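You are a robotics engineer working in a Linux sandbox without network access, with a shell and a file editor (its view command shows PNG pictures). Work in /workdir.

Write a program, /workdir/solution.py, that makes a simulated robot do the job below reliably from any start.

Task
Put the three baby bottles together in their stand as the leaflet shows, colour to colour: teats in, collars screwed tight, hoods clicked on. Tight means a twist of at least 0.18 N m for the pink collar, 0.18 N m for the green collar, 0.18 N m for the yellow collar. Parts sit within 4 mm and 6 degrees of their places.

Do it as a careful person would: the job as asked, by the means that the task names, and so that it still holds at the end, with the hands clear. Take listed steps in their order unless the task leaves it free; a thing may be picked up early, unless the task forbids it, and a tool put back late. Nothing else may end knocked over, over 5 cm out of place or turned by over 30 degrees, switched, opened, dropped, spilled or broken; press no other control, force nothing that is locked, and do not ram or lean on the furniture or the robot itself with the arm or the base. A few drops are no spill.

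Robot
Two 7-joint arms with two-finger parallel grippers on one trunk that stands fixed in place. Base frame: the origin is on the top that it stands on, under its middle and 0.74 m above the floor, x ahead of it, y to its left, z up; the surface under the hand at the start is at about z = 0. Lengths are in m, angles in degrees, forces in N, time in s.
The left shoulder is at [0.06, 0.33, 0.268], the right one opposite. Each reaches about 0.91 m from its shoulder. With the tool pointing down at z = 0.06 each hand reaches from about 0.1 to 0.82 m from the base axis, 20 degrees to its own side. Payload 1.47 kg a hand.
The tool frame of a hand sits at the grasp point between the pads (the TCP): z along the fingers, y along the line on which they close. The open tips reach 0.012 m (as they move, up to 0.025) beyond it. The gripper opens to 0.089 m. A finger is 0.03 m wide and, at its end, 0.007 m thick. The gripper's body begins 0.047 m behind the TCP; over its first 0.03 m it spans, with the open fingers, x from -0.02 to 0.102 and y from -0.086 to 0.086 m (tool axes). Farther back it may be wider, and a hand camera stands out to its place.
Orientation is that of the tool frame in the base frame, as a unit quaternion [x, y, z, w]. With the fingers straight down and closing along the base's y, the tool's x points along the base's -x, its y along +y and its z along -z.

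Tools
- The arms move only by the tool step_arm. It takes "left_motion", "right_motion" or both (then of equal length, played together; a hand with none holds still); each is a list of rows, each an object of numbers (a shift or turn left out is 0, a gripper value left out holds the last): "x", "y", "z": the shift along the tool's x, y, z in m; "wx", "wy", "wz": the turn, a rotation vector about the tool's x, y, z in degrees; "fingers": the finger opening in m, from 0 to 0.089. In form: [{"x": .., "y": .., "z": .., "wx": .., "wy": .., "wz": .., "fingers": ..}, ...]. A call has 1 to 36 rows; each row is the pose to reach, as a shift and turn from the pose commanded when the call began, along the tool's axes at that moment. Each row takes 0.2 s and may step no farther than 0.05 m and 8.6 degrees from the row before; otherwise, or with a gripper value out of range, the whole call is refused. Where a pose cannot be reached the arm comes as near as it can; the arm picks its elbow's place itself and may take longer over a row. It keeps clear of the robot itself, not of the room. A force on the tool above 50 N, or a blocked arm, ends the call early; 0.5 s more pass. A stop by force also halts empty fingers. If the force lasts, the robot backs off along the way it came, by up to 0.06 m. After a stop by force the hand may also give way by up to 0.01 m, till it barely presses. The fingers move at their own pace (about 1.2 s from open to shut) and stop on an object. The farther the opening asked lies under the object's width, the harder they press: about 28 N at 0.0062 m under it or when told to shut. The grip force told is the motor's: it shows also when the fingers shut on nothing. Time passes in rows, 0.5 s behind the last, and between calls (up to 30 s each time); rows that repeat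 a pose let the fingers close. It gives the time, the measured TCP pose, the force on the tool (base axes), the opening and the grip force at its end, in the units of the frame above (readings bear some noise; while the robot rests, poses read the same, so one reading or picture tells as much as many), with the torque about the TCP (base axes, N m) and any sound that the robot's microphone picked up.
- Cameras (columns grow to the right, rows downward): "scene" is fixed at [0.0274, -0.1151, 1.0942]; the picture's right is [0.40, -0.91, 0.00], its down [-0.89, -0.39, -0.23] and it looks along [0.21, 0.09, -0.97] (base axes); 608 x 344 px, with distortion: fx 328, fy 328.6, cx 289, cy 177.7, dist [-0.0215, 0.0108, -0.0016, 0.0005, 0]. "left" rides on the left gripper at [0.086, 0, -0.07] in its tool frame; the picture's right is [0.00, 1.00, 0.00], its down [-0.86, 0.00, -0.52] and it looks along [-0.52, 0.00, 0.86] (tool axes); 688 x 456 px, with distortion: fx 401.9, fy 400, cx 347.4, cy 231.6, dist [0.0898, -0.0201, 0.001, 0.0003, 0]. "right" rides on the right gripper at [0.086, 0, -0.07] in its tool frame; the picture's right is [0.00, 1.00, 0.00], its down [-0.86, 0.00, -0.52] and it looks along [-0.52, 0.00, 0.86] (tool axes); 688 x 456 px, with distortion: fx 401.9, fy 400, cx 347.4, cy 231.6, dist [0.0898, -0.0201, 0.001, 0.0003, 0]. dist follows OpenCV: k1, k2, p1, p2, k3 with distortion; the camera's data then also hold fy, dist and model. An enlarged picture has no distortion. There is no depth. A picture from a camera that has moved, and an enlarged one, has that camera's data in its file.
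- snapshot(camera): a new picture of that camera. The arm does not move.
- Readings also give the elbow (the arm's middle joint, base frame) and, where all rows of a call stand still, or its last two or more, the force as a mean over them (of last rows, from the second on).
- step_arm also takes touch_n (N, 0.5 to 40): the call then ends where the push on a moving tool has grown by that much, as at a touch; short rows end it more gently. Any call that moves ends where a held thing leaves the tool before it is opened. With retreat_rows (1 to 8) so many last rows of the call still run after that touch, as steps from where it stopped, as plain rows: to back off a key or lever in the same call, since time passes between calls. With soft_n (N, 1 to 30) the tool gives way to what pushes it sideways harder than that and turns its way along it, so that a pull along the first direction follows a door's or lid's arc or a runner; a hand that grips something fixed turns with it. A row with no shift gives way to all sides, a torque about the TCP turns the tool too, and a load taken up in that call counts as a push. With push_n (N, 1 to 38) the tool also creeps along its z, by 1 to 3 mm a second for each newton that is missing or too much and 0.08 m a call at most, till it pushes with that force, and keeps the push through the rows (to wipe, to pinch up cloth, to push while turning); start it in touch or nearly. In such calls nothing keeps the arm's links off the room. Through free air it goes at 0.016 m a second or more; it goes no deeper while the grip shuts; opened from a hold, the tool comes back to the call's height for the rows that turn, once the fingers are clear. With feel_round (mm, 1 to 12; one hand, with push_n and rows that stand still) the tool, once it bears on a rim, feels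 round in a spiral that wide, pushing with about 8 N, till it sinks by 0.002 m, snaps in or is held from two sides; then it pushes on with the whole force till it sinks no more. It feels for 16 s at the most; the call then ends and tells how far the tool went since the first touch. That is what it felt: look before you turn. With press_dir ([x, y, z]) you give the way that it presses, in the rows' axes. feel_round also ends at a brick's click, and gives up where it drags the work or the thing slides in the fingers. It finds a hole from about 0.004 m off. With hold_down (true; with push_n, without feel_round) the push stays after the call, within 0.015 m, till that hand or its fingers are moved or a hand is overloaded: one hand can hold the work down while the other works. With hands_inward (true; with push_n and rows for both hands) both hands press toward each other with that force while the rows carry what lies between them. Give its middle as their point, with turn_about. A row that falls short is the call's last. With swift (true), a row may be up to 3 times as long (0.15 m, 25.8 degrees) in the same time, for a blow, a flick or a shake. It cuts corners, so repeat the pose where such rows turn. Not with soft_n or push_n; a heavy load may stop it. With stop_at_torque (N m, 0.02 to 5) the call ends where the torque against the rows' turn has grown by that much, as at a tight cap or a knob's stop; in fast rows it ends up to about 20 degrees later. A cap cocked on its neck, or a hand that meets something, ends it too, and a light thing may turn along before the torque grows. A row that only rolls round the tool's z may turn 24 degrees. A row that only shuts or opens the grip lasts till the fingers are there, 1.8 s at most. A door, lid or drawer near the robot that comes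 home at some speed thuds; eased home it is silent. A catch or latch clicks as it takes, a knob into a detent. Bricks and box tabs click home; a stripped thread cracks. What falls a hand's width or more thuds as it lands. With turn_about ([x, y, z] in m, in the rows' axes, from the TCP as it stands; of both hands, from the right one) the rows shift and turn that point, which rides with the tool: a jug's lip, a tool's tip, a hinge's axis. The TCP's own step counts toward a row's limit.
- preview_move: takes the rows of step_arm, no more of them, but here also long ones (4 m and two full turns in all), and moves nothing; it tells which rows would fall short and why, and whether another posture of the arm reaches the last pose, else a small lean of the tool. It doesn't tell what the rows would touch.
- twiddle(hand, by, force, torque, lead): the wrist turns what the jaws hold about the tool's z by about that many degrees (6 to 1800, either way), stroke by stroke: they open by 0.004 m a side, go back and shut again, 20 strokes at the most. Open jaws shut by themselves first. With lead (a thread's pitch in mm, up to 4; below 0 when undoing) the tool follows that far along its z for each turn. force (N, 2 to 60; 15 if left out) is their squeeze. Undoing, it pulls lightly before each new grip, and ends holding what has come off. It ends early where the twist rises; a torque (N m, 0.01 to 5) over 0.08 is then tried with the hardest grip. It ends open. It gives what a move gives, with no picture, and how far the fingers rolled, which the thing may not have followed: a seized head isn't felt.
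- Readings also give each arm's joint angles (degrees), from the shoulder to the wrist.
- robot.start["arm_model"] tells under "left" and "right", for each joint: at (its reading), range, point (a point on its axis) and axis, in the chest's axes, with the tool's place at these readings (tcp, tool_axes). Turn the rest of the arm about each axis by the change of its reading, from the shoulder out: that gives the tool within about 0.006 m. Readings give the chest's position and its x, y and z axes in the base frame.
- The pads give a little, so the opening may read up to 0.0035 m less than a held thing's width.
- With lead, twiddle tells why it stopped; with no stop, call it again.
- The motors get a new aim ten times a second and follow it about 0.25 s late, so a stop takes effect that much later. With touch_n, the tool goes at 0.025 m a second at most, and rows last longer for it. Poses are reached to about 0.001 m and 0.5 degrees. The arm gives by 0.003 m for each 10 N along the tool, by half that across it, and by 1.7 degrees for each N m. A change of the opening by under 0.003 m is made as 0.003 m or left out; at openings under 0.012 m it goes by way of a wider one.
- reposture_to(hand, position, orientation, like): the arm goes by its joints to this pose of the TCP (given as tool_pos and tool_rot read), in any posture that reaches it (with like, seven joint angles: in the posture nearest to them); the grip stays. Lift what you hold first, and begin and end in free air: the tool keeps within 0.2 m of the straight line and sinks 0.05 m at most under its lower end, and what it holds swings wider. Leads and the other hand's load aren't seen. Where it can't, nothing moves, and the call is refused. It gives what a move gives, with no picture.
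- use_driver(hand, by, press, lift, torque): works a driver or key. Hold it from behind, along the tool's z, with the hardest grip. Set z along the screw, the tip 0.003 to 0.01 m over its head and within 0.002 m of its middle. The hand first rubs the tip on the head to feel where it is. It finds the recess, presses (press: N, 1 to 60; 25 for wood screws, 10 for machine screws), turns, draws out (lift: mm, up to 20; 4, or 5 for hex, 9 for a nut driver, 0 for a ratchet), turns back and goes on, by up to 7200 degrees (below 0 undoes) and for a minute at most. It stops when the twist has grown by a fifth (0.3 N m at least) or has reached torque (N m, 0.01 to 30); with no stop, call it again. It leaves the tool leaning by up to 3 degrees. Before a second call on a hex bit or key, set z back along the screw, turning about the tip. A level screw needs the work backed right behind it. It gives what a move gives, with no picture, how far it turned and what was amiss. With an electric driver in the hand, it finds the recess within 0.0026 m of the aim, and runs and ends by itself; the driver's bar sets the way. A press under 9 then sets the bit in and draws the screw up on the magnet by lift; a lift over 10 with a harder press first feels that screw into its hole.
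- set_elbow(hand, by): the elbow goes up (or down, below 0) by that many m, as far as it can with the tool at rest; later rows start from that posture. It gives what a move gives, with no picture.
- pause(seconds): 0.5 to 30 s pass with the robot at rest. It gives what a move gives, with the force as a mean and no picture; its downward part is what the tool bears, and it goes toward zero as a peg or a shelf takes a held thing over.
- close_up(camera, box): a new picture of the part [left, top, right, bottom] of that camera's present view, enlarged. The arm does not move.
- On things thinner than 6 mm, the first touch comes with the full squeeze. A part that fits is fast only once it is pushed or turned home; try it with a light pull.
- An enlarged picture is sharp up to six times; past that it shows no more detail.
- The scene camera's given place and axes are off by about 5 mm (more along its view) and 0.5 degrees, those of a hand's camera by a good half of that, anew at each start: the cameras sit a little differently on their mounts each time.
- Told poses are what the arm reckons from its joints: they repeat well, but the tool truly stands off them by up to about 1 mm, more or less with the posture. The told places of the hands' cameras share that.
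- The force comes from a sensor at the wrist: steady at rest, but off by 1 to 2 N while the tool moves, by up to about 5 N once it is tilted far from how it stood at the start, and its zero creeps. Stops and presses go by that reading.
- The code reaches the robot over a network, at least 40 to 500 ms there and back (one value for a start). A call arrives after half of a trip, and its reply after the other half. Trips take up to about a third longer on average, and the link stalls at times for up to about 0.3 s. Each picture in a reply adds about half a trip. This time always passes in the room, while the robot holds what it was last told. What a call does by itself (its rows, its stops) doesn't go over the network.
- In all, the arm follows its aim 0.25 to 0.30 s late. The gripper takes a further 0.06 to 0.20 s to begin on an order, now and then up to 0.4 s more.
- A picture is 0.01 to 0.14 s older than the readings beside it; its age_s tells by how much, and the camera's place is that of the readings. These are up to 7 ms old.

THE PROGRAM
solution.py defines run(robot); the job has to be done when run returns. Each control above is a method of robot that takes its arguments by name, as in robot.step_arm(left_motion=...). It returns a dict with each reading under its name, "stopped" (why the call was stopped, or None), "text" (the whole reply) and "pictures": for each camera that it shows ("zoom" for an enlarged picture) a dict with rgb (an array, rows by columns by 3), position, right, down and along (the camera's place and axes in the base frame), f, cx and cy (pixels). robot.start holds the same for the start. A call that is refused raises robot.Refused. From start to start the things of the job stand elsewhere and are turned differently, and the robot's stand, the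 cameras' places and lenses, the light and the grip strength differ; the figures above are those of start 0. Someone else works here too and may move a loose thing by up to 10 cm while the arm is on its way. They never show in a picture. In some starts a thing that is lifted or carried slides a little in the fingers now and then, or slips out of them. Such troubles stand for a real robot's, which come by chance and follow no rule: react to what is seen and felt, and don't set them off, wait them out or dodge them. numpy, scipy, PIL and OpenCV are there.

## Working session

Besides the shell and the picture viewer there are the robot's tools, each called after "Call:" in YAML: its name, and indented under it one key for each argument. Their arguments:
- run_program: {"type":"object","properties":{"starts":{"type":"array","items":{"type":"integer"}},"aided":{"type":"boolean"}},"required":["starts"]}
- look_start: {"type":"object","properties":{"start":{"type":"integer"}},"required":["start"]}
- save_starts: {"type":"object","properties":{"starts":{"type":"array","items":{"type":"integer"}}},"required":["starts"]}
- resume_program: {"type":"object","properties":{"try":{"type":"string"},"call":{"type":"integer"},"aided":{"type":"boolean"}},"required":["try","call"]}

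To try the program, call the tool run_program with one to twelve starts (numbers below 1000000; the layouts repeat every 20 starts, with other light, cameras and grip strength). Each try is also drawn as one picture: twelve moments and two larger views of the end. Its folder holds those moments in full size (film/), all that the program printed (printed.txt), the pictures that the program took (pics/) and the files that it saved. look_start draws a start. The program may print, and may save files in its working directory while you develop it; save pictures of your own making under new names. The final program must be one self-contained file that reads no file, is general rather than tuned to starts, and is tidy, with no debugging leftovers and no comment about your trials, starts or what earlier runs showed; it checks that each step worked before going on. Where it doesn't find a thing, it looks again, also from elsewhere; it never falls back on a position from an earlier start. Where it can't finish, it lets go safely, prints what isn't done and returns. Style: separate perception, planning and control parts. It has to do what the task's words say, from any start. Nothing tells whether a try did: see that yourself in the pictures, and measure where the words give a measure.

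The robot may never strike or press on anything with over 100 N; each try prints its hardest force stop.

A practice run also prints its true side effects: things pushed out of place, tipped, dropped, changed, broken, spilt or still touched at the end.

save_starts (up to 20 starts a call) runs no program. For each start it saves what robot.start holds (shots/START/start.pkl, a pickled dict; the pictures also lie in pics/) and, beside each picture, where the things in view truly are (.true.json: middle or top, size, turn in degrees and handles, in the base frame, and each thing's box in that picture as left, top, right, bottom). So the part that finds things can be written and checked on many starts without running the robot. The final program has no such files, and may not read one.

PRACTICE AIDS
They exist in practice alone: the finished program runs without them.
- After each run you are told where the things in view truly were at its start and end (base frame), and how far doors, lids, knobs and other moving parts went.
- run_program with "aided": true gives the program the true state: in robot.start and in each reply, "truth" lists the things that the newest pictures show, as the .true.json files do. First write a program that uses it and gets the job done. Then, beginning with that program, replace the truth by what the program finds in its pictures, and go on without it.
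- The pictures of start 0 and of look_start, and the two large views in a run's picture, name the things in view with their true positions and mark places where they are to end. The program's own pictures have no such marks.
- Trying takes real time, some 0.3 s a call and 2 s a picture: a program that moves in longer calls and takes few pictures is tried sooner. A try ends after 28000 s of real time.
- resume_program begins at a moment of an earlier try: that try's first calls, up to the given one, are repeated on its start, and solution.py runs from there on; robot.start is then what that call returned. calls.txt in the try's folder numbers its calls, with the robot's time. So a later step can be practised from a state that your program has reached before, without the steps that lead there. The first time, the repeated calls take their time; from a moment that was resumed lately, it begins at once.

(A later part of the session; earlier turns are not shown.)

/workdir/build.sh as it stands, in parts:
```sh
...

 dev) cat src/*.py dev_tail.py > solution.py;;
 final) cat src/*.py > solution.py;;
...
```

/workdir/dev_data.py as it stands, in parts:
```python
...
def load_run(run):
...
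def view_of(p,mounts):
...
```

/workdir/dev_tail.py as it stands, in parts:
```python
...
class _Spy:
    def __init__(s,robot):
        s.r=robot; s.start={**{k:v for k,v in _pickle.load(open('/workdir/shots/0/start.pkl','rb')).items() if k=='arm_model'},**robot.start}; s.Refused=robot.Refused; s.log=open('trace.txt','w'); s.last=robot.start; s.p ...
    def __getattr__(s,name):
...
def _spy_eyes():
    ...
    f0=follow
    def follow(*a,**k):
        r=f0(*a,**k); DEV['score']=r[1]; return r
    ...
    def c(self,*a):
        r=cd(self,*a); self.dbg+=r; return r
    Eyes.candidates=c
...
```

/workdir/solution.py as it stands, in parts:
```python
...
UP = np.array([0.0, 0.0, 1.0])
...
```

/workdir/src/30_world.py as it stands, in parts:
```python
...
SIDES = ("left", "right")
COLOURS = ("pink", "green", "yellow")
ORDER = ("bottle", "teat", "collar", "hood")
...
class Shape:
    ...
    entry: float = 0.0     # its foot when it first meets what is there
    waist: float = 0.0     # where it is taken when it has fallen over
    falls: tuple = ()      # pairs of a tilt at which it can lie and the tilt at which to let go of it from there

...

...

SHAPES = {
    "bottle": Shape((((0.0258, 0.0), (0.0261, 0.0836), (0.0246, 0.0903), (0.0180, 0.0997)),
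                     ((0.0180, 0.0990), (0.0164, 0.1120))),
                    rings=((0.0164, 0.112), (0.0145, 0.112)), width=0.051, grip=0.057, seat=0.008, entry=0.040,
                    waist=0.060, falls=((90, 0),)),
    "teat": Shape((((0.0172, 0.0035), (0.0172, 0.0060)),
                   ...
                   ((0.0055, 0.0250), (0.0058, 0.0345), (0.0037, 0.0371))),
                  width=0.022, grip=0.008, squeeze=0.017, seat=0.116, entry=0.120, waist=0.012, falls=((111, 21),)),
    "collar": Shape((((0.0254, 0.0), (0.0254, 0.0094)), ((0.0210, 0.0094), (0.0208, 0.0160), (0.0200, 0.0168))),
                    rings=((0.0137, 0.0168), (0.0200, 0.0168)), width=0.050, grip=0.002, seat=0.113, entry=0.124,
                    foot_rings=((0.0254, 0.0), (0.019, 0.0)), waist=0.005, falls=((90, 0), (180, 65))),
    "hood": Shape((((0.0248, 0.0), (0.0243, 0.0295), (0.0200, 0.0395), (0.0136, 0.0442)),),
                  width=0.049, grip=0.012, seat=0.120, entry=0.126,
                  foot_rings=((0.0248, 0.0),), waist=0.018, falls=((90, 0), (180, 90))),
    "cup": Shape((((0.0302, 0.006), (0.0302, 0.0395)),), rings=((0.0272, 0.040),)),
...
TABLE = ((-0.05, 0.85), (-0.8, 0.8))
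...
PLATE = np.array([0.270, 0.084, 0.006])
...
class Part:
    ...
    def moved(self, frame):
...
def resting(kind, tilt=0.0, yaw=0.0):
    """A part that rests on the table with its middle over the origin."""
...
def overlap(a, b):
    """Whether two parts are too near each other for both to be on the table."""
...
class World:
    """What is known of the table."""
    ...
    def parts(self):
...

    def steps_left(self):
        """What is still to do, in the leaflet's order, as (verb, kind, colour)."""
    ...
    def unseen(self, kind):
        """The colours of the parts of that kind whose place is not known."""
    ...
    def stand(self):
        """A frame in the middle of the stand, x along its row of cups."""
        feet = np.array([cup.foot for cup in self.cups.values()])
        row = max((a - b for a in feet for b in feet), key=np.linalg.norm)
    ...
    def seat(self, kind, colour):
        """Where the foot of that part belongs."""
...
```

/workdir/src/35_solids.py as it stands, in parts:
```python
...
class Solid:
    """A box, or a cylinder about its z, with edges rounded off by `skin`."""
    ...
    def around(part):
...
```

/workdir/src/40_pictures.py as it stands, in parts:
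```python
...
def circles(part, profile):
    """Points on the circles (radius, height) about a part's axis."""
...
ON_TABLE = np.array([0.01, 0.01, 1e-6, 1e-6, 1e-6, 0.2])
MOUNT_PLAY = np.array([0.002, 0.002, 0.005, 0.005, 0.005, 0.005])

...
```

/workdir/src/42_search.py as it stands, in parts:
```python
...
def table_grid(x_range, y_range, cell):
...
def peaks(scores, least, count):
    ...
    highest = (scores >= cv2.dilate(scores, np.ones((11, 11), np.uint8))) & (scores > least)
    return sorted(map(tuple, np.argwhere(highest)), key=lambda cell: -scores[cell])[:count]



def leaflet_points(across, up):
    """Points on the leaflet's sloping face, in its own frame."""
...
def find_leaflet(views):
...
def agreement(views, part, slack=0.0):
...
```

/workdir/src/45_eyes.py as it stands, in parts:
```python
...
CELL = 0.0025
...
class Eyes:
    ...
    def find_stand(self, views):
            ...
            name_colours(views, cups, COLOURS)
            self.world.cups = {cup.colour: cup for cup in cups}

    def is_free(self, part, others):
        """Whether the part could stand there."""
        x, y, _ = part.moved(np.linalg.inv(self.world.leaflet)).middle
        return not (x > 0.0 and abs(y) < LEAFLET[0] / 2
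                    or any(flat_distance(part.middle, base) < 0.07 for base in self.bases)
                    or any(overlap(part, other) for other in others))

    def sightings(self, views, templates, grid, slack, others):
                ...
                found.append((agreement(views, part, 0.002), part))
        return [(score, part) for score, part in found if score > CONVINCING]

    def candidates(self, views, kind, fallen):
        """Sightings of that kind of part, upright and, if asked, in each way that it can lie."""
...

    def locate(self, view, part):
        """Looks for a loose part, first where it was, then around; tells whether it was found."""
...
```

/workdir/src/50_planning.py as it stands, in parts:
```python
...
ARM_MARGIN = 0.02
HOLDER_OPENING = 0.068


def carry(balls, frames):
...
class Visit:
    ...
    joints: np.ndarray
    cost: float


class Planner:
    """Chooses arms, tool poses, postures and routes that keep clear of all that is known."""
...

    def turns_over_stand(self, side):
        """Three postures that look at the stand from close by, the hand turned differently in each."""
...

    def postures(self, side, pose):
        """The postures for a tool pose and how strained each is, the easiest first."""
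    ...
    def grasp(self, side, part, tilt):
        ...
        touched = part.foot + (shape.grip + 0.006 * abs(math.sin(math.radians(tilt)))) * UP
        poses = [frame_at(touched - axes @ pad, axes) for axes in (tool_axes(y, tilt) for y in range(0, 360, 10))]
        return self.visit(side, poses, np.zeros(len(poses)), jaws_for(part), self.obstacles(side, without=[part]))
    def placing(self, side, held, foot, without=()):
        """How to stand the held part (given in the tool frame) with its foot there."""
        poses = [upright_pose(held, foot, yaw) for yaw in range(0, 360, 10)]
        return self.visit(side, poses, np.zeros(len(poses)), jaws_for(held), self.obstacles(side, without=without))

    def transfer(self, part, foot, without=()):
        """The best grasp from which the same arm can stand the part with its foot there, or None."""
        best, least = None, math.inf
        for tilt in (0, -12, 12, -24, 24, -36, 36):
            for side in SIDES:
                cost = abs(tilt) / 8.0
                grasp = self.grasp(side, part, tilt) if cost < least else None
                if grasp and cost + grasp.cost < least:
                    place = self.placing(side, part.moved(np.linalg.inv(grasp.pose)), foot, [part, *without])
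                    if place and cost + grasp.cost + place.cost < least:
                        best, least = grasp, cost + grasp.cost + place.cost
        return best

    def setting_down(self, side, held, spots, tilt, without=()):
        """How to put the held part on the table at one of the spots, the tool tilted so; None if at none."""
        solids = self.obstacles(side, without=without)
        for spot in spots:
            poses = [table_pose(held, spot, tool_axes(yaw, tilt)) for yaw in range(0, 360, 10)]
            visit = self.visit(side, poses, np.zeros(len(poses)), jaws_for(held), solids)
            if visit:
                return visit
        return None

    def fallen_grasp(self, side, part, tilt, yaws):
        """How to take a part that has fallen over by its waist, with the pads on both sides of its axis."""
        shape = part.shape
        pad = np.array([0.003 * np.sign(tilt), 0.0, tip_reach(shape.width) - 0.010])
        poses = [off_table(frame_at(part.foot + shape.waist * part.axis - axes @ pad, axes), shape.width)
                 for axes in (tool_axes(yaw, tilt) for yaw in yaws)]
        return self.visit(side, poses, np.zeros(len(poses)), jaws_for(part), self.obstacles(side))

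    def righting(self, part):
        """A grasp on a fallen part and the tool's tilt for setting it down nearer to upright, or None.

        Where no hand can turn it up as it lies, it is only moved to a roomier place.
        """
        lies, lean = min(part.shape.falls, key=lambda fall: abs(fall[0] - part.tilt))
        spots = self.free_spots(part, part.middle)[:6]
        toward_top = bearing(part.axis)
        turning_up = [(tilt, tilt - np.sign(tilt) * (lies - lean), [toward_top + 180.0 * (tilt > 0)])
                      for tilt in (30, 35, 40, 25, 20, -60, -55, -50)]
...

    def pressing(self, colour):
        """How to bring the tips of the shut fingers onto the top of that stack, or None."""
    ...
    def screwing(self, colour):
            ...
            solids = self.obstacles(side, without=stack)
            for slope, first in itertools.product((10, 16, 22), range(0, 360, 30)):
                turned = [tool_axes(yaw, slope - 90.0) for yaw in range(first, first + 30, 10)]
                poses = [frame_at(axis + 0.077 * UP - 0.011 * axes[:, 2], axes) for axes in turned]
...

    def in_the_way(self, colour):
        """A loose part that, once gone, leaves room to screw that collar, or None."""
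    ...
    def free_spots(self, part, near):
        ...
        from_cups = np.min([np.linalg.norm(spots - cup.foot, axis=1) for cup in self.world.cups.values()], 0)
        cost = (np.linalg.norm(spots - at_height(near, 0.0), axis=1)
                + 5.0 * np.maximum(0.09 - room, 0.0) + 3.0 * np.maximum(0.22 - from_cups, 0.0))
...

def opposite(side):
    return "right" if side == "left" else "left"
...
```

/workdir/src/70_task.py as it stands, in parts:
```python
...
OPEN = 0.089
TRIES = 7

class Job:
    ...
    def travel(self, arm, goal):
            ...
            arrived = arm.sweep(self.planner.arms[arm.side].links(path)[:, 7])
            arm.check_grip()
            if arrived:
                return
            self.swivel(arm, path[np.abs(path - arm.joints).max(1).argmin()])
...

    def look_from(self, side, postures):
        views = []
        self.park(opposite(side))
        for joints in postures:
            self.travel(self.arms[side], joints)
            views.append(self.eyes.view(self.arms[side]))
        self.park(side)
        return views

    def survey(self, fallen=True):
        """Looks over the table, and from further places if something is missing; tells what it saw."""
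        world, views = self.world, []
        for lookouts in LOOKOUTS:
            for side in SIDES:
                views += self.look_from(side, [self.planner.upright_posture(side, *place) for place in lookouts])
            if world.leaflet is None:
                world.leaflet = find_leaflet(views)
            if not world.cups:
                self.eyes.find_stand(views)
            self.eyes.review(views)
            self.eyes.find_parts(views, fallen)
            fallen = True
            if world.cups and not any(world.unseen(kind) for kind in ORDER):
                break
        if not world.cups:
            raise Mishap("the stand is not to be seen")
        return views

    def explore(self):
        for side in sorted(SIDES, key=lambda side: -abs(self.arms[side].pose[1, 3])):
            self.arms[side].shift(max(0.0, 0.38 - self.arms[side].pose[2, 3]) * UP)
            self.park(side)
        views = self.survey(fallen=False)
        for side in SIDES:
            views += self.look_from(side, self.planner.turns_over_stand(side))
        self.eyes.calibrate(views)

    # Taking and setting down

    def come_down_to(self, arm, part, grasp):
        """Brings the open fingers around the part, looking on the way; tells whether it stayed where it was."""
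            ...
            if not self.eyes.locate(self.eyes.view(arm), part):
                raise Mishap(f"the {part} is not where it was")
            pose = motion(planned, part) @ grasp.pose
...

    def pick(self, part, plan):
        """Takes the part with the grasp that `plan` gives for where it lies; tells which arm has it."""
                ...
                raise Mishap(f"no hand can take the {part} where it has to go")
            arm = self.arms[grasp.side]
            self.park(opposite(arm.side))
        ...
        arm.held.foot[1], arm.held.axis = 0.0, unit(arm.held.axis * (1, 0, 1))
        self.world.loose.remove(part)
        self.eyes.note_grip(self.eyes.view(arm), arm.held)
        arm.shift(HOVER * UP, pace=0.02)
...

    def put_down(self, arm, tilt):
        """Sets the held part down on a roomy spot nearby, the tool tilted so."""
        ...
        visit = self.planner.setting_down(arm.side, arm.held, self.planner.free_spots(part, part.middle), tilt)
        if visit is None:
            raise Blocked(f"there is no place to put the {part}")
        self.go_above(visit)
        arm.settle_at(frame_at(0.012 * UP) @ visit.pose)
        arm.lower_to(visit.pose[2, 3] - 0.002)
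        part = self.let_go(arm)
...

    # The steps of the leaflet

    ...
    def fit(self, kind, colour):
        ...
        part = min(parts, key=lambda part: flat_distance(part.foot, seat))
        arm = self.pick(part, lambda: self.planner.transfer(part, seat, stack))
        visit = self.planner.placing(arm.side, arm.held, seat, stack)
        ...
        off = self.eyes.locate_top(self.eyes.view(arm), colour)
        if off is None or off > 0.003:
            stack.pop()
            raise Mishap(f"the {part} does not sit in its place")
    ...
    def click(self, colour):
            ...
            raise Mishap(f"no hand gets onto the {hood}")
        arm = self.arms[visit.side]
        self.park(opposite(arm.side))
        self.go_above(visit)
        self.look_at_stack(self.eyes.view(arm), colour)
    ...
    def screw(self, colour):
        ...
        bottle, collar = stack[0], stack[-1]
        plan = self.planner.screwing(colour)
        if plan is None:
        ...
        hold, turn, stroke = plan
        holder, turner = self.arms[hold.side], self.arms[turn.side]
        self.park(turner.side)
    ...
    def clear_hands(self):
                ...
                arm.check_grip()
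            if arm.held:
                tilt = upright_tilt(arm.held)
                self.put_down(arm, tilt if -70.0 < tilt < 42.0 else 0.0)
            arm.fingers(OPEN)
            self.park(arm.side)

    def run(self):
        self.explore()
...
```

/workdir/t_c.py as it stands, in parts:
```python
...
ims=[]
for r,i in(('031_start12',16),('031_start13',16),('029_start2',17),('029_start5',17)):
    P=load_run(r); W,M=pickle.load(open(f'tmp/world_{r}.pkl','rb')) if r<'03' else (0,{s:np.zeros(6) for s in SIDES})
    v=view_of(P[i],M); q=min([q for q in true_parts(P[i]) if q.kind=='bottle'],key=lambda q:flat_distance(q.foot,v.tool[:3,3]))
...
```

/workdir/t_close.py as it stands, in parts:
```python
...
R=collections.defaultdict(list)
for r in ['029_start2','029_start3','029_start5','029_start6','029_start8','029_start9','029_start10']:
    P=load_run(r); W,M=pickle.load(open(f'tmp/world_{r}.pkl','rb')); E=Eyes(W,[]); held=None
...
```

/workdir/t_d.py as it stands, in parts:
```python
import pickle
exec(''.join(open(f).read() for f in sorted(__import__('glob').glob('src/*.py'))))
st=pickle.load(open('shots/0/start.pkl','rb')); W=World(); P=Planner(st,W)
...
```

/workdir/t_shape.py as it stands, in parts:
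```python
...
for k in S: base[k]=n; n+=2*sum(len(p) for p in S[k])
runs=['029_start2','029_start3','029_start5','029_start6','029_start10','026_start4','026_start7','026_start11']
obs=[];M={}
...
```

```bash
cd /workdir; cp -r src tmp/src_v4; python3 - <<'E'
import re
def sub(f,a,b,n=1):
    s=open(f).read(); assert s.count(a)>=1,(f,a); open(f,'w').write(s.replace(a,b) if n==0 else s.replace(a,b,n))
def between(f,a,b,new):
    s=open(f).read(); i=s.index(a); j=s.index(b,i); open(f,'w').write(s[:i]+new+s[j:])
W='src/30_world.py'; P='src/50_planning.py'
sub(W,"""    waist: float = 0.0     # where it is taken when it has fallen over
""","""    waists: tuple = ()     # where it can be taken when it has fallen over, the best first
    drop: float = 0.025    # from how high it lands upright
""")
sub(W,"waist=0.060, falls=((90, 0),)","waists=(0.070, 0.055, 0.040, 0.025, 0.010), drop=0.003, falls=((90, 0),)")
sub(W,"entry=0.120, waist=0.012, falls","entry=0.120,\n                  waists=(0.012, 0.018), falls")
sub(W,"waist=0.005,","waists=(0.005,),")
sub(W,"waist=0.018, falls=((90, 0), (180, 90))","waists=(0.018, 0.008, 0.028), falls=((100, 10), (180, 90))")
sub(P,"""    cost: float

""","""    cost: float
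    then: "Visit" = None    # for a grasp, where the part is to be set down

""")
between(P,"    def transfer(","    def pressing(",'''    def transfer(self, part, foot, without=()):
        """The best grasp from which the same arm can stand the part with its foot there, or None."""
        best, least = None, math.inf
        for tilt, side in itertools.product((0, -12, 12, -24, 24, -36, 36, -48), SIDES):
            cost = abs(tilt) / 8.0
            grasp = self.grasp(side, part, tilt) if cost < least else None
            if grasp and cost + grasp.cost < least:
                grasp.then = self.placing(side, part.moved(np.linalg.inv(grasp.pose)), foot, [part, *without])
                if grasp.then and cost + grasp.cost + grasp.then.cost < least:
                    best, least = grasp, cost + grasp.cost + grasp.then.cost
        return best

    def clearing(self, part):
        """A grasp with which to stand an upright part on a roomier spot, or None."""
        return first(self.transfer(part, spot) for spot in self.free_spots(part)[:6])

    def setting_down(self, side, held, spot, tilt, yaws=AROUND, without=()):
        """How to put the held part on that spot of the table with the tool tilted so, or None."""
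        poses = [table_pose(held, spot, tool_axes(yaw, tilt)) for yaw in yaws]
        return self.visit(side, poses, np.zeros(len(poses)), jaws_for(held), self.obstacles(side, without=without))

    def fallen_grasp(self, side, part, tilt, yaws):
        """How to take a part that has fallen over, with the pads on both sides of its axis."""
        shape, poses, costs = part.shape, [], []
        pad = np.array([0.003 * np.sign(tilt), 0.0, tip_reach(shape.width) - 0.010])
        for (rank, waist), yaw in itertools.product(enumerate(shape.waists), yaws):
            axes = tool_axes(yaw, tilt)
            poses.append(off_table(frame_at(part.foot + waist * part.axis - axes @ pad, axes), shape.width))
            costs.append(1.5 * rank)
        return self.visit(side, poses, costs, jaws_for(part), self.obstacles(side, without=[part]))

    def turning_up(self, part):
        """The best grasp on a fallen part from which the hand can set it down nearer to upright, or None."""
        lies, lean = min(part.shape.falls, key=lambda fall: abs(fall[0] - part.tilt))
        spots = self.free_spots(part)[:6]
        best, least = None, math.inf
        for tilt, side in itertools.product((30, 40, 20, 10, -60, -50), SIDES):
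            yaws = AROUND if lies == 180 else [bearing(part.axis) + 180.0 * (tilt > 0)]
            after = tilt - np.sign(tilt) * (part.tilt - lean)
            grasp = self.fallen_grasp(side, part, tilt, yaws) if -85 < after < 45 else None
            if grasp and grasp.cost < least:
                held = part.moved(np.linalg.inv(grasp.pose))
                grasp.then = first(self.setting_down(side, held, spot, after, without=[part]) for spot in spots)
                drop = held.moved(grasp.then.pose).lowest if grasp.then else math.inf
                if drop < part.shape.drop and grasp.cost + grasp.then.cost + drop / 0.003 < least:
                    best, least = grasp, grasp.cost + grasp.then.cost + drop / 0.003
        return best

    def laying_ready(self, part):
        """A grasp with which to lay a fallen part where it can be turned up, or None."""
        yaws = AROUND if part.tilt > 160.0 else bearing(part.axis) + np.array([0.0, 180.0])
        grasps = [(self.fallen_grasp(side, part, tilt, yaws), tilt)
                  for tilt, side in itertools.product((0, -20, 20, -40, 40, -60), SIDES)]
        grasps = sorted((pair for pair in grasps if pair[0]), key=lambda pair: pair[0].cost + abs(pair[1]) / 40.0)
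        for spot, (grasp, tilt), yaw in itertools.product(self.free_spots(part)[:6], grasps[:2], range(0, 360, 45)):
            held = part.moved(np.linalg.inv(grasp.pose))
            grasp.then = self.setting_down(grasp.side, held, spot, tilt, [yaw], [part])
            if grasp.then:
                laid = held.moved(grasp.then.pose)
                with self.world.supposing(gone=[part], added=[laid]):
                    later = self.turning_up(laid)
                if later and later.cost + grasp.then.cost < 6.0:
                    return grasp
        return None

    def righting(self, part):
        return self.turning_up(part) or self.laying_ready(part)

''')
between(P,"    def in_the_way(","        feet = np.array",'''    def in_the_way(self, thing, plan):
        """A grasp for clearing away a loose part near the thing that keeps `plan` from succeeding, and that part."""
        def distance(part):
            return flat_distance(part.middle, thing.middle)

        near = sorted((part for part in self.world.loose
                       if part is not thing and part.upright and distance(part) < 0.25), key=distance)
        for gone in [[part] for part in near] + [near[:k] for k in range(2, len(near) + 1)]:
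            with self.world.supposing(gone):
                helps = plan()
            part = first(part for part in gone if self.clearing(part)) if helps else None
            if part:
                return part
        return None

    def free_spots(self, part):
        """Roomy places on the table, among the other things but away from the stand, the nearest first."""
''')
sub(P,'''"""A grasp for clearing away a loose part near the thing that keeps `plan` from succeeding, and that part."""''','''"""A loose part near the thing that can be cleared away and keeps `plan` from succeeding, or None."""''')
sub(P,"spots - at_height(near, 0.0)","spots - at_height(part.middle, 0.0)")
sub(P,"def opposite(side):",'''def first(options):
    return next(filter(None, options), None)


def opposite(side):''')
sub(P,"HOLDER_OPENING = 0.068\n","HOLDER_OPENING = 0.068\nAROUND = range(0, 360, 10)\n")
s=open(P).read()
s=s.replace("for y in range(0, 360, 10))]","for y in AROUND)]").replace("for yaw in range(0, 360, 10)]","for yaw in AROUND]")
s=s.replace("for slope, first in itertools.product((10, 16, 22), range(0, 360, 30)):","for slope, sector in itertools.product((10, 16, 22), range(0, 360, 30)):").replace("range(first, first + 30, 10)","range(sector, sector + 30, 10)")
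open(P,'w').write(s)
sub(W,'''    def steps_left(self):''','''    @contextlib.contextmanager
    def supposing(self, gone, added=()):
        loose = self.loose
        self.loose = [part for part in loose if part not in gone] + list(added)
        try:
            yield
        finally:
            self.loose = loose

    def steps_left(self):''')
E
cat > t_right.py <<'E'
import pickle,glob,time,sys
exec(''.join(open(f).read() for f in sorted(glob.glob('src/*.py'))))
np.set_printoptions(precision=3,suppress=True,linewidth=200)
st=pickle.load(open('shots/0/start.pkl','rb')); rng=np.random.default_rng(int(sys.argv[1])); mode=sys.argv[2]
def tl(v): return round(math.degrees(math.atan2(-v.pose[2,0],-v.pose[2,2])))
for kind,tilt in(('bottle',90),('teat',111),('teat',0),('hood',100),('hood',0),('collar',0),('collar',90),('collar',180),('hood',180)):
    out=[]; t=time.time()
    for r in ['029_start2','029_start3','029_start5','029_start6','029_start8','029_start9','029_start10','026_start7']:
        W,_=pickle.load(open(f'tmp/world_{r}.pkl','rb')); P=Planner(st,W); E=Eyes(W,[(.06,.33),(.06,-.33),(0,0)])
        for kk in ORDER[:ORDER.index(kind)]:
            for c,p in zip(COLOURS,[p for p in W.loose if p.kind==kk]):
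                c=c if kk=='teat' else p.colour
                W.loose.remove(p); p.foot=W.seat(p.kind,c); W.stacks[c].append(p)
        o=next(p for p in W.loose if p.kind==kind); W.loose.remove(o)
        stand=[Solid(W.stand(), PLATE * (0.5, 0.5, 1.0))]+[s for c in W.cups.values() for s in Solid.around(c)]
        while 1:
            u=rng.random(); p=resting(kind,tilt,rng.random()*360).moved(frame_at(o.foot*(1-u)+u*W.stand()[:3,3]+np.r_[rng.normal(0,.07,2),0]))
            pts=np.concatenate([circles(p,[(a*k+(1-k)*b) for a,b in zip(np.array(pc),np.array(pc)[1:]) for k in(0,.25,.5,.75,1)]) for pc in p.shape.pieces])
            gap=min(s.distance(pts).min() for s in P.obstacles('left')[20:]); gs=min(s.distance(pts).min() for s in stand)
            if E.is_free(p,W.parts()) and gap>0 and (mode=='any' or mode=='stand' and gs<.004 or mode=='touch' and gap<.004<gs): break
        p.colour=o.colour; W.loose.append(p); c=o.colour if kind!='teat' else 'pink'
        plan=(lambda:P.righting(p)) if tilt else (lambda:P.transfer(p,W.seat(kind,c),W.stacks[c]))
        x=plan()
        out.append('%s%d>%d(%.0f)'%(x.side[0],tl(x),tl(x.then),x.cost) if x else 'aside' if P.in_the_way(p,plan) else 'NONE(%.0f)'%wrap(bearing(p.axis)-bearing(W.stand()[:3,0])))
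    print(mode,kind,tilt,'%.0fs'%(time.time()-t),*out,flush=True)
E
export OMP_NUM_THREADS=1 OPENBLAS_NUM_THREADS=1; (timeout 560 python3 t_right.py 1 stand > tmp/o1.txt 2>&1 &  timeout 560 python3 t_right.py 1 touch > tmp/o2.txt 2>&1; wait); cat tmp/o1.txt tmp/o2.txt
```

```text
stand bottle 90 15s NONE(-175) l-50>40(2) l20>-70(0) l0>0(5) l20>20(0) l10>-80(2) l20>-70(0) l0>0(3)
stand teat 111 17s NONE(-149) aside r-60>30(1) r30>-60(0) l-20>-20(2) r30>-60(3) NONE(-7) l40>40(0)
stand teat 0 11s r12>12(2) l12>12(2) r12>12(2) r12>12(1) l12>12(2) l12>12(2) r12>12(1) l12>12(2)
stand hood 100 9s NONE(-164) NONE(5) r-60>30(6) l20>20(2) l30>-60(5) r20>20(1) NONE(34) NONE(31)
stand hood 0 9s l12>12(2) r0>0(1) r12>12(2) r24>24(0) l24>24(0) l12>12(1) r0>0(2) r0>0(2)
stand collar 0 9s l12>12(2) l12>12(2) l12>12(2) r0>0(1) l12>12(2) r12>12(1) l12>12(2) l12>12(2)
stand collar 90 8s NONE(-121) NONE(143) NONE(-145) NONE(105) NONE(11) NONE(-130) NONE(32) NONE(64)
stand collar 180 7s r40>-75(1) r40>-75(1) r40>-75(1) l20>20(2) l40>-75(1) r40>-75(2) r40>-75(1) l40>-75(0)
stand hood 180 35s r40>-50(3) r-60>30(0) l30>-60(1) r30>-60(0) l40>-50(0) l30>-60(1) l40>-50(0) l30>-60(1)
touch bottle 90 10s l0>0(7) l40>-50(2) l-50>40(0) l-50>40(1) r40>-50(2) r30>-60(7) l40>-50(0) l20>20(7)
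touch teat 111 30s l-60>30(2) aside aside NONE(-153) l-60>30(3) l-60>30(1) NONE(109) aside
touch teat 0 12s l36>36(2) r0>0(2) l0>0(1) l0>0(1) r0>0(1) r0>0(1) l-12>-12(2) aside
touch hood 100 22s r20>-70(4) l0>0(1) aside l-20>-20(2) l30>-60(1) r40>-50(5) r-60>30(5) aside
touch hood 0 11s l36>36(2) r0>0(0) l-12>-12(2) l0>0(1) r0>0(0) l0>0(0) r0>0(0) r0>0(0)
touch collar 0 5s l0>0(0) r0>0(1) r0>0(0) r-12>-12(2) r0>0(0) r0>0(0) l0>0(1) l0>0(0)
touch collar 90 21s aside aside aside aside aside aside aside aside
touch collar 180 8s aside r40>-75(3) r40>-75(1) l40>-75(1) r40>-75(1) r40>-75(1) r40>-75(2) r40>-75(0)
touch hood 180 52s l40>-50(0) l-60>30(1) r-20>-20(2) r-60>30(2) l-60>30(0) l30>-60(0) l0>0(2) l30>-60(0)
```

```bash
cd /workdir; cat dev_data.py; cat > t_seat.py <<'E'
import pickle,glob,time,sys
from dev_data import *
import dev_data
np.set_printoptions(precision=2,suppress=True,linewidth=200)
E
```

```text
import pickle,glob,cv2,numpy as np
def load_run(run):
    P=pickle.load(open(f'runs/{run}/pics.pkl','rb'))
    F=[f for f in sorted(glob.glob(f'runs/{run}/pics/*.png')) if '/000_' not in f]
    assert len(F)==len(P),(run,len(F),len(P))
    for p,f in zip(P,F): p['file']=f
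    return P
for f in('00_head','20_kinematics','30_world','35_solids','40_pictures','42_search','45_eyes'): exec(open(f'src/{f}.py').read())
np.set_printoptions(precision=4,suppress=True,linewidth=200)
def view_of(p,mounts):
    s=p['cam']; r=p['reading']
    tool=frame_at(r[s+'_tool_pos'],Rotation.from_quat(r[s+'_tool_rot']).as_matrix())
    v=View({**p['data'],'rgb':cv2.imread(p['file'])[...,::-1].copy()},tool,r[s+'_opening'],mounts[s]); v.p=p; v.side=s
    return v
def true_parts(p):
    out=[]
    for t in p['truth']:
        n=t['name']; kind=n.split()[-1]; c=np.array([*t['centre'][:2],0.])
        if kind in ORDER and t['tilt']<2:
            z=t['foot_top_z'][0]
            out.append(Part(kind,'beige' if kind=='teat' else n.split()[0],at_height(c,z)))
        elif n=='bottle stand':
            out+=[Part('cup',col,c+(k-1)*.09*heading(t['yaw'])) for k,col in enumerate(COLOURS)]
    return out
def draw(v,parts,zoom=1,crop=None,spacing=4,edges=None):
    im=v.rgb[...,::-1].copy(); im[v.clear==0]=im[v.clear==0]//2+np.array([60,0,0],np.uint8)
    im=cv2.resize(im,None,fx=zoom,fy=zoom,interpolation=cv2.INTER_CUBIC)
    for q in parts:
        for u in v.project(outline(v,q,spacing)[0]): cv2.circle(im,tuple(np.clip((u+.5)*zoom-.5,-9,9999).round().astype(int).tolist()),1 if zoom>1 else 0,(0,0,255),-1)
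    if crop is not None:
        c=(np.clip(v.project(crop[0]),crop[1],np.array([688,456])-crop[1])*zoom).astype(int); h=int(crop[1]*zoom)
        im=im[c[1]-h:c[1]+h,c[0]-h:c[0]+h]
    return im
```

```bash
cd /workdir; cat > t_seat.py <<'E'
from dev_data import *
import sys,itertools
np.set_printoptions(precision=2,suppress=True,linewidth=200)
ANY=np.array([0.01,0.01,0.004,0.12,0.12,0.12])
run=sys.argv[1]; P=load_run(run)
mounts={s:np.zeros(6) for s in SIDES}
first=[view_of(p,mounts) for p in P if 'explore' in p['who'] or p['n']<45]
W=World(); E=Eyes(W,[(.06,.33),(.06,-.33),(0,0)]); E.mounts=mounts
W.leaflet=find_leaflet(first[:8]); E.find_stand(first[:8]); E.find_parts(first[:8],False); E.calibrate(first)
groups=[list(g) for k,g in itertools.groupby(P[len(first):],key=lambda p:'survey' in p['who']) if k]
for g in groups:
    V=[view_of(p,mounts) for p in g]; T={ (t['name'],tuple(np.round(t['centre'],2))):t for p in g for t in p['truth']}
    print('survey',g[0]['n'],len(V),'cups',np.array([agreement(V,c,.002) for c in W.cups.values()]))
    for c in COLOURS:
        out=[]
        for kind in ORDER:
            seat=at_height(W.cups[c].foot,SHAPES[kind].seat)
            here=any(t['name'].endswith(kind) and flat_distance(t['centre'],seat)<.01 for t in T.values())
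            p=Part(kind,c,seat.copy()); a=agreement(V,p,.002); fit(V,[p],ANY); b=agreement(V,p,.002)
            out.append(f"{kind}{'+' if here else '-'} {a:.2f}/{b:.2f} d{1000*np.linalg.norm(p.foot-seat):.0f} t{p.tilt:.0f}")
        print('   ',c[0],' | '.join(out))
E
python3 t_seat.py 037_start3
```

```text
survey 137 8 cups [0.75 0.68 0.69]
    p bottle+ 0.79/0.81 d4 t2 | teat- 0.56/0.57 d2 t4 | collar- 0.35/0.37 d2 t3 | hood- 0.21/0.21 d1 t1
    g bottle+ 0.76/0.76 d2 t1 | teat- 0.64/0.64 d2 t9 | collar- 0.32/0.33 d1 t5 | hood- 0.15/0.18 d1 t3
    y bottle+ 0.87/0.87 d1 t0 | teat- 0.77/0.77 d1 t5 | collar- 0.43/0.46 d2 t6 | hood- 0.31/0.35 d3 t5
survey 192 8 cups [0.76 0.68 0.7 ]
    p bottle+ 0.80/0.81 d2 t1 | teat- 0.58/0.58 d1 t4 | collar- 0.36/0.38 d2 t4 | hood- 0.21/0.21 d1 t1
    g bottle+ 0.78/0.78 d1 t1 | teat- 0.65/0.68 d1 t12 | collar- 0.33/0.34 d1 t5 | hood- 0.16/0.18 d1 t2
    y bottle+ 0.88/0.88 d1 t1 | teat- 0.79/0.79 d1 t5 | collar- 0.45/0.49 d2 t5 | hood- 0.32/0.36 d3 t5
survey 301 8 cups [0.74 0.61 0.67]
    p bottle+ 0.70/0.71 d2 t1 | teat+ 0.89/0.89 d1 t0 | collar- 0.48/0.48 d1 t1 | hood- 0.22/0.22 d1 t3
    g bottle+ 0.71/0.73 d3 t2 | teat+ 0.81/0.80 d2 t2 | collar- 0.41/0.40 d1 t2 | hood- 0.16/0.20 d2 t4
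    y bottle+ 0.77/0.76 d1 t1 | teat+ 0.85/0.84 d2 t1 | collar- 0.45/0.47 d2 t4 | hood- 0.32/0.35 d3 t5
survey 347 8 cups [0.74 0.61 0.67]
    p bottle+ 0.70/0.71 d1 t0 | teat+ 0.91/0.91 d1 t1 | collar- 0.45/0.45 d2 t1 | hood- 0.20/0.22 d1 t2
    g bottle+ 0.71/0.71 d4 t2 | teat+ 0.79/0.79 d1 t2 | collar- 0.39/0.38 d1 t5 | hood- 0.16/0.19 d2 t4
    y bottle+ 0.75/0.76 d2 t0 | teat+ 0.84/0.84 d3 t1 | collar- 0.47/0.50 d2 t5 | hood- 0.31/0.35 d4 t6
survey 734 8 cups [0.69 0.58 0.6 ]
    p bottle+ 0.38/0.38 d1 t0 | teat+ 0.36/0.40 d2 t2 | collar+ 0.42/0.46 d3 t1 | hood+ 0.89/0.88 d2 t4
    g bottle+ 0.39/0.41 d4 t2 | teat+ 0.26/0.28 d3 t2 | collar+ 0.43/0.42 d2 t6 | hood+ 0.88/0.88 d1 t3
    y bottle+ 0.76/0.76 d1 t0 | teat+ 0.78/0.79 d4 t7 | collar+ 0.82/0.84 d4 t1 | hood- 0.53/0.53 d3 t2
survey 778 8 cups [0.7  0.58 0.59]
    p bottle+ 0.38/0.39 d1 t0 | teat+ 0.35/0.40 d1 t2 | collar+ 0.41/0.45 d2 t2 | hood+ 0.89/0.89 d2 t4
    g bottle+ 0.38/0.41 d5 t2 | teat+ 0.28/0.33 d2 t2 | collar+ 0.43/0.43 d2 t7 | hood+ 0.87/0.87 d1 t2
    y bottle+ 0.76/0.77 d1 t0 | teat+ 0.78/0.81 d4 t8 | collar+ 0.82/0.84 d4 t1 | hood- 0.55/0.54 d3 t4
```

```bash
cd /workdir; cat > ed.py <<'E'
def sub(f,a,b,n=1):
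    s=open(f).read(); assert s.count(a)>=1,(f,a); open(f,'w').write(s.replace(a,b) if n==0 else s.replace(a,b,n))
def between(f,a,b,new):
    s=open(f).read(); i=s.index(a); j=s.index(b,i) if b else len(s); open(f,'w').write(s[:i]+new+s[j:])
W='src/30_world.py'; P='src/50_planning.py'; E='src/45_eyes.py'; T='src/70_task.py'; C='src/60_control.py'; S='src/42_search.py'; V='src/40_pictures.py'
E
python3 - <<'EOF'
from ed import *
sub(V,"MOUNT_PLAY =","ANY_WAY = np.array([0.01, 0.01, 0.004, 0.12, 0.12, 0.12])\nMOUNT_PLAY =")
sub(E,"""            self.world.cups = {cup.colour: cup for cup in cups}
""","""            self.world.cups = {cup.colour: cup for cup in cups}
            for cup in cups:
                for part in self.world.stacks[cup.colour]:
                    part.foot = at_height(cup.foot, part.foot[2])

    def sees_stand(self, views):
        return any(agreement(views, cup, 0.002) > CONVINCING for cup in self.world.cups.values())
""")
between(E,"    def candidates(","    def locate(",'''    def candidates(self, views, kind, dropped):
        """Sightings of that kind of part; one that may have been dropped can also lie or lean."""
        shape, others = SHAPES[kind], self.world.parts()
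        found = self.sightings(views, [resting(kind)], table_grid(*TABLE, CELL), 2, others)
        if not dropped:
            return found
        for tilt, _ in shape.falls:
            count = 1 if tilt == 180 else round(math.pi * max(shape.height, 0.036) / 0.005)
            templates = [resting(kind, tilt, yaw) for yaw in np.arange(count) * 360.0 / count]
            found += self.sightings(views, templates, table_grid(*TABLE, 0.0035), 1, others)
        return found + [leaning(views, part) for _, part in found]

    def find_parts(self, views, dropped):
        """Looks all over the table for the parts whose place is not known; each spot gets one part at most."""
        world = self.world
        wanted = [kind for kind in ORDER for _ in world.unseen(kind)]
        seen = [hit for kind in dict.fromkeys(wanted) for hit in self.candidates(views, kind, dropped)]
        spots = []
        for score, part in sorted(seen, key=lambda hit: -hit[0]):
            spot = next((spot for spot in spots if overlap(part, next(iter(spot.values()))[1])), None)
            if spot is not None:
                spot.setdefault(part.kind, (score, part))
            elif score > CONVINCING:
                spots.append({part.kind: (score, part)})
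        scores = np.array([[spot.get(kind, (0.0,))[0] for spot in spots] for kind in wanted], ndmin=2)
        self.note_found(views, [spots[s][wanted[w]][1] for w, s in zip(*linear_sum_assignment(scores, maximize=True))
                                if scores[w, s] > CONVINCING])

    def find_on_stand(self, views):
        """Looks for missing parts where they would be if they had landed on a stack."""
        world = self.world
        for level, kind in enumerate(ORDER):
            hits = [leaning(views, Part(kind, "", world.seat(kind, colour)))
                    for colour, stack in world.stacks.items() if len(stack) == level and world.unseen(kind)]
            hits = sorted((hit for hit in hits if hit[0] > CONVINCING), key=lambda hit: -hit[0])
            self.note_found(views, [part for _, part in hits[:len(world.unseen(kind))]])

    def note_found(self, views, parts):
        for kind in {part.kind for part in parts}:
            name_colours(views, [part for part in parts if part.kind == kind], self.world.unseen(kind))
        self.world.loose += parts

    def review(self, views):
        """Forgets the parts that are no longer where they were."""
        self.world.loose = [part for part in self.world.loose if agreement(views, part, 0.002) > CONVINCING]
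        self.review_stacks(views)

    def review_stacks(self, views):
        for stack in self.world.stacks.values():
            while stack and agreement(views, stack[-1], 0.003) < (PLAUSIBLE if stack[-1].fast else CONVINCING):
                stack.pop()

''')
sub(E,"return [(score, part) for score, part in found if score > CONVINCING]","return [(score, part) for score, part in found if score > PLAUSIBLE]")
sub(S,"def follow(",'''def leaning(views, part):
    """The part as it shows if it need not rest flat on the table, and a score that allows for that freedom."""
    part = copy.deepcopy(part)
    fit(views, [part], ANY_WAY, reaches=(7.0, 6.0, 5.0, 4.0, 3.0, 3.0, 2.0))
    return agreement(views, part, 0.002) - 0.04, part


def follow(''')
sub(S,"[:count]\n\n\n\n","[:count]\n\n\n")
between(P,"    def turns_over_stand(","    def postures(",'''    def turns_over_stand(self, side, height):
        """Three postures that look down at the stand, the hand turned differently in each."""
        way = self.world.stand()[:3, 3] - at_height(self.arms[side].shoulder, 0.0)
        outward = bearing(way) * (1 if side == "left" else -1)
        joints = self.upright_posture(side, outward, float(np.clip(np.linalg.norm(way), 0.27, 0.55)), height)
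        return [np.r_[joints[:6], roll] for roll in (-115.0, 0.0, 115.0)]

''')
between(T,"    def look_from(","    def come_down_to(",'''    def look_from(self, side, postures):
        views = []
        self.park(opposite(side))
        for joints in postures:
            self.travel(self.arms[side], joints)
            views.append(self.eyes.view(self.arms[side]))
        return views

    def survey(self, dropped=True, thorough=False):
        """Looks over the table, and from further places if something is missing; tells what it saw."""
        world, views = self.world, []
        for lookouts in LOOKOUTS:
            for side in SIDES:
                views += self.look_from(side, [self.planner.upright_posture(side, *place) for place in lookouts])
            if thorough and lookouts is not LOOKOUTS[-1]:
                continue
            if world.leaflet is None:
                world.leaflet = find_leaflet(views)
            if not self.eyes.sees_stand(views):
                self.eyes.find_stand(views)
            self.eyes.review(views)
            self.eyes.find_parts(views, dropped)
            if world.cups and not any(world.unseen(kind) for kind in ORDER):
                return views
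            dropped = True
        if not world.cups:
            raise Mishap("the stand is not to be seen")
        self.eyes.find_on_stand(views)
        return views

    def explore(self):
        for side in sorted(SIDES, key=lambda side: -abs(self.arms[side].pose[1, 3])):
            self.arms[side].shift(max(0.0, 0.38 - self.arms[side].pose[2, 3]) * UP)
            self.park(side)
        views = self.survey(dropped=False)
        for side in reversed(SIDES):
            views += self.look_from(side, self.planner.turns_over_stand(side, 0.21))
        self.eyes.calibrate(views)

    def inspect(self):
        """Makes sure from above that the finished bottles stand in their places."""
        side = "left" if self.world.stand()[1, 3] > 0.0 else "right"
        self.eyes.review_stacks(self.look_from(side, self.planner.turns_over_stand(side, 0.36)))
        if self.world.steps_left():
            raise Mishap("a bottle does not look finished")

    # Taking and setting down

''')
sub(T,'''                raise Mishap(f"the {part} is not where it was")''','''                self.world.loose.remove(part)
                raise Mishap(f"the {part} is not where it was")''')
between(T,"    def pick(","            arm = self.arms[grasp.side]",'''    def with_room(self, thing, plan):
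        """What `plan` gives, if need be after clearing away loose parts around the thing."""
        for _ in range(TRIES):
            found = plan()
            if found:
                return found
            part = self.planner.in_the_way(thing, plan)
            if part is None:
                break
            self.put_down(self.pick(part, functools.partial(self.planner.clearing, part)).then)
        raise Mishap(f"the hands find no way to get at the {thing}")

    def pick(self, part, plan):
        """Takes the part with the grasp that `plan` gives for where it lies, and tells that grasp."""
        for _ in range(TRIES):
            grasp = self.with_room(part, plan)
''')
sub(T,"""        arm.check_grip()
        return arm
""","""        arm.check_grip()
        return grasp
""")
between(T,"    def put_down(","    # The steps of the leaflet",'''    def put_down(self, visit):
        """Sets the held part down on the table."""
        arm = self.arms[visit.side]
        self.go_above(visit)
        arm.settle_at(frame_at(0.012 * UP) @ visit.pose)
        arm.lower_to(visit.pose[2, 3] - 0.002)
        part = self.let_go(arm)
        if part.tilt < 5.0:
            part.foot[2], part.axis = 0.0, UP.copy()
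            self.world.loose.append(part)

    def stand_up(self, part):
        """Turns a fallen part toward upright and looks how it has come to rest."""
        self.put_down(self.pick(part, functools.partial(self.planner.righting, part)).then)
        self.clear_hands()
        self.survey()

''')
sub(T,"arm = self.pick(part, lambda: self.planner.transfer(part, seat, stack))","arm = self.arms[self.pick(part, functools.partial(self.planner.transfer, part, seat, stack)).side]")
sub(T,"""        if off is None or off > 0.003:
            stack.pop()""","""        if not clicked and (off is None or off > 0.003):
            stack.pop()""")
between(T,"        plan = self.planner.screwing(colour)","        holder, turner =","""        hold, turn, stroke = self.with_room(collar, functools.partial(self.planner.screwing, colour))
""")
between(T,"            if arm.held:\n                tilt","            arm.fingers(OPEN)","""            if arm.held:
                self.put_down(self.planner.unloading(arm.side, arm.held, arm.pose))
""")
sub(P,"    def fallen_grasp(",'''    def unloading(self, side, held, pose):
        """How to be rid of the held part on a roomy spot nearby, upright if the hand can do that."""
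        spots = self.free_spots(held.moved(pose))
        return first(self.setting_down(side, held, spot, tilt) for tilt in (upright_tilt(held), 0.0) for spot in spots)

    def fallen_grasp(''')
sub(T,'''        arm = self.arms[visit.side]
        self.go_above(visit)
        arm.settle_at(frame_at(0.012 * UP) @ visit.pose)''','''        if visit is None:
            raise Blocked("there is no place to put a part down")
        arm = self.arms[visit.side]
        self.go_above(visit)
        arm.settle_at(frame_at(0.012 * UP) @ visit.pose)''')
between(T,"    def run(self):",None,'''    def next_move(self):
        """Stands up what has fallen over, or else takes the leaflet's next step."""
        fallen = [part for part in self.world.loose if not part.upright]
        if fallen:
            self.stand_up(fallen[0])
        else:
            verb, kind, colour = self.world.steps_left()[0]
            getattr(self, verb)(kind, colour)
        if not self.world.steps_left():
            self.inspect()

    def run(self):
        self.explore()
        tries, troubled, doubts = collections.Counter(), False, 0
        while self.world.steps_left() and tries[self.world.steps_left()[0]] < TRIES:
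            tries[self.world.steps_left()[0]] += 1
            try:
                self.visit = None
                if troubled:
                    self.clear_hands()
                if doubts:
                    self.survey(thorough=doubts > 1)
                troubled = False
                self.next_move()
                doubts = 0
            except Mishap as mishap:
                print(f"Trouble: {mishap}.")
                troubled = True
                if not isinstance(mishap, Blocked):
                    doubts += 1
                elif self.visit:
                    self.planner.shunned.append(self.visit)


def run(robot):
    job = Job(robot)
    try:
        job.run()
    except Mishap as mishap:
        print(f"Trouble: {mishap}.")
    finally:
        left = [f"{verb} the {colour} {kind}" for verb, kind, colour in job.world.steps_left()]
        if left:
            with contextlib.suppress(Mishap):
                job.clear_hands()
        print(f"Still to do: {', '.join(left)}." if left else "All three bottles are put together.")
''')
sub(T,"TRIES = 7","TRIES = 10")
sub('dev_tail.py',"r=cd(self,*a); self.dbg+=r","r=cd(self,*a); self.dbg+=r") 
EOF
cat src/*.py dev_tail.py exp_drop.py > solution.py; python3 -m py_compile solution.py; python3 -m pyflakes solution.py 2>&1 | head; ./t_show.sh 037_start3 514 524 200
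```

```text
python3.13: No module named pyflakes
   CANDS [('0.94' 'collar' [0.169 0.187] 0) ('0.89' 'collar' [0.172 0.184] 180)]
   FOUND [('pink collar' [0.169 0.187 0.0] [0.0 0.0 1.0])] unseen []
364 pick/fingers r [0.3204 -0.4802 0.3791] y150 F [-0.42 0.76 -0.75] T -0.01 o 0.0648 0.1
365 _sw/sweep r [0.1948 0.1778 0.1252] y131 F [-0.2 0.7 -0.9] T -0.01 o 0.0648 0.0    ['right hand out of reach approached as far as the arm can']
REFUSED reposture_to go_above/_tr/travel/swivel/reposture it found no way there; nothing moved {'hand': 'right' 'position': [0.1948 0.1778 0.1252] 'orientation': [0.909 -0.416 0.004 0.001] 'like': [53
   MISHAP ('reposture_to was refused (it found no way there; nothing moved)',)
366 _sw/sweep r [0.1955 0.1778 0.1252] y131 F [-0.3 0.5 -0.9] T -0.01 o 0.0648 0.0    ['right hand out of reach approached as far as the arm can']
367 _sw/sweep r [0.1955 0.1778 0.1252] y131 F [-0.2 0.6 -0.8] T -0.01 o 0.0648 0.0    ['right hand out of reach approached as far as the arm can']
   MISHAP ('the right arm does not get through',)
   TRAVEL [-10. -34. -13. 122.  -8.  92.   9.] goal [ 78.  19.  -0. 112.   0.  49. 128.] got [ 40.  22.  39. 112. -17.  52. 136.] elbow off 0.066
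368 shift/move l [0.3205 0.48 0.3797] y-150 F [0.01 -0.23 -0.07] T 0.01 o 0.0887 0.0
```

```bash
cd /workdir; grep -h CANDS runs/037_start3/trace.txt | cut -c1-260
```

```text
   CANDS [('0.90', 'teat', [0.267, 0.159], 111), ('0.68', 'teat', [0.27, 0.154], 0)]
   CANDS [('0.96', 'teat', [0.155, 0.166], 0), ('0.74', 'teat', [0.151, 0.17], 111)]
   CANDS [('0.76', 'collar', [0.35, 0.287], 180), ('0.65', 'collar', [0.346, 0.287], 0)]
   CANDS [('0.94', 'collar', [0.169, 0.187], 0), ('0.89', 'collar', [0.172, 0.184], 180)]
   CANDS [('0.90', 'hood', [0.168, -0.158], 90), ('0.68', 'hood', [0.159, -0.162], 0), ('0.64', 'hood', [0.167, -0.157], 180)]
   CANDS []
```

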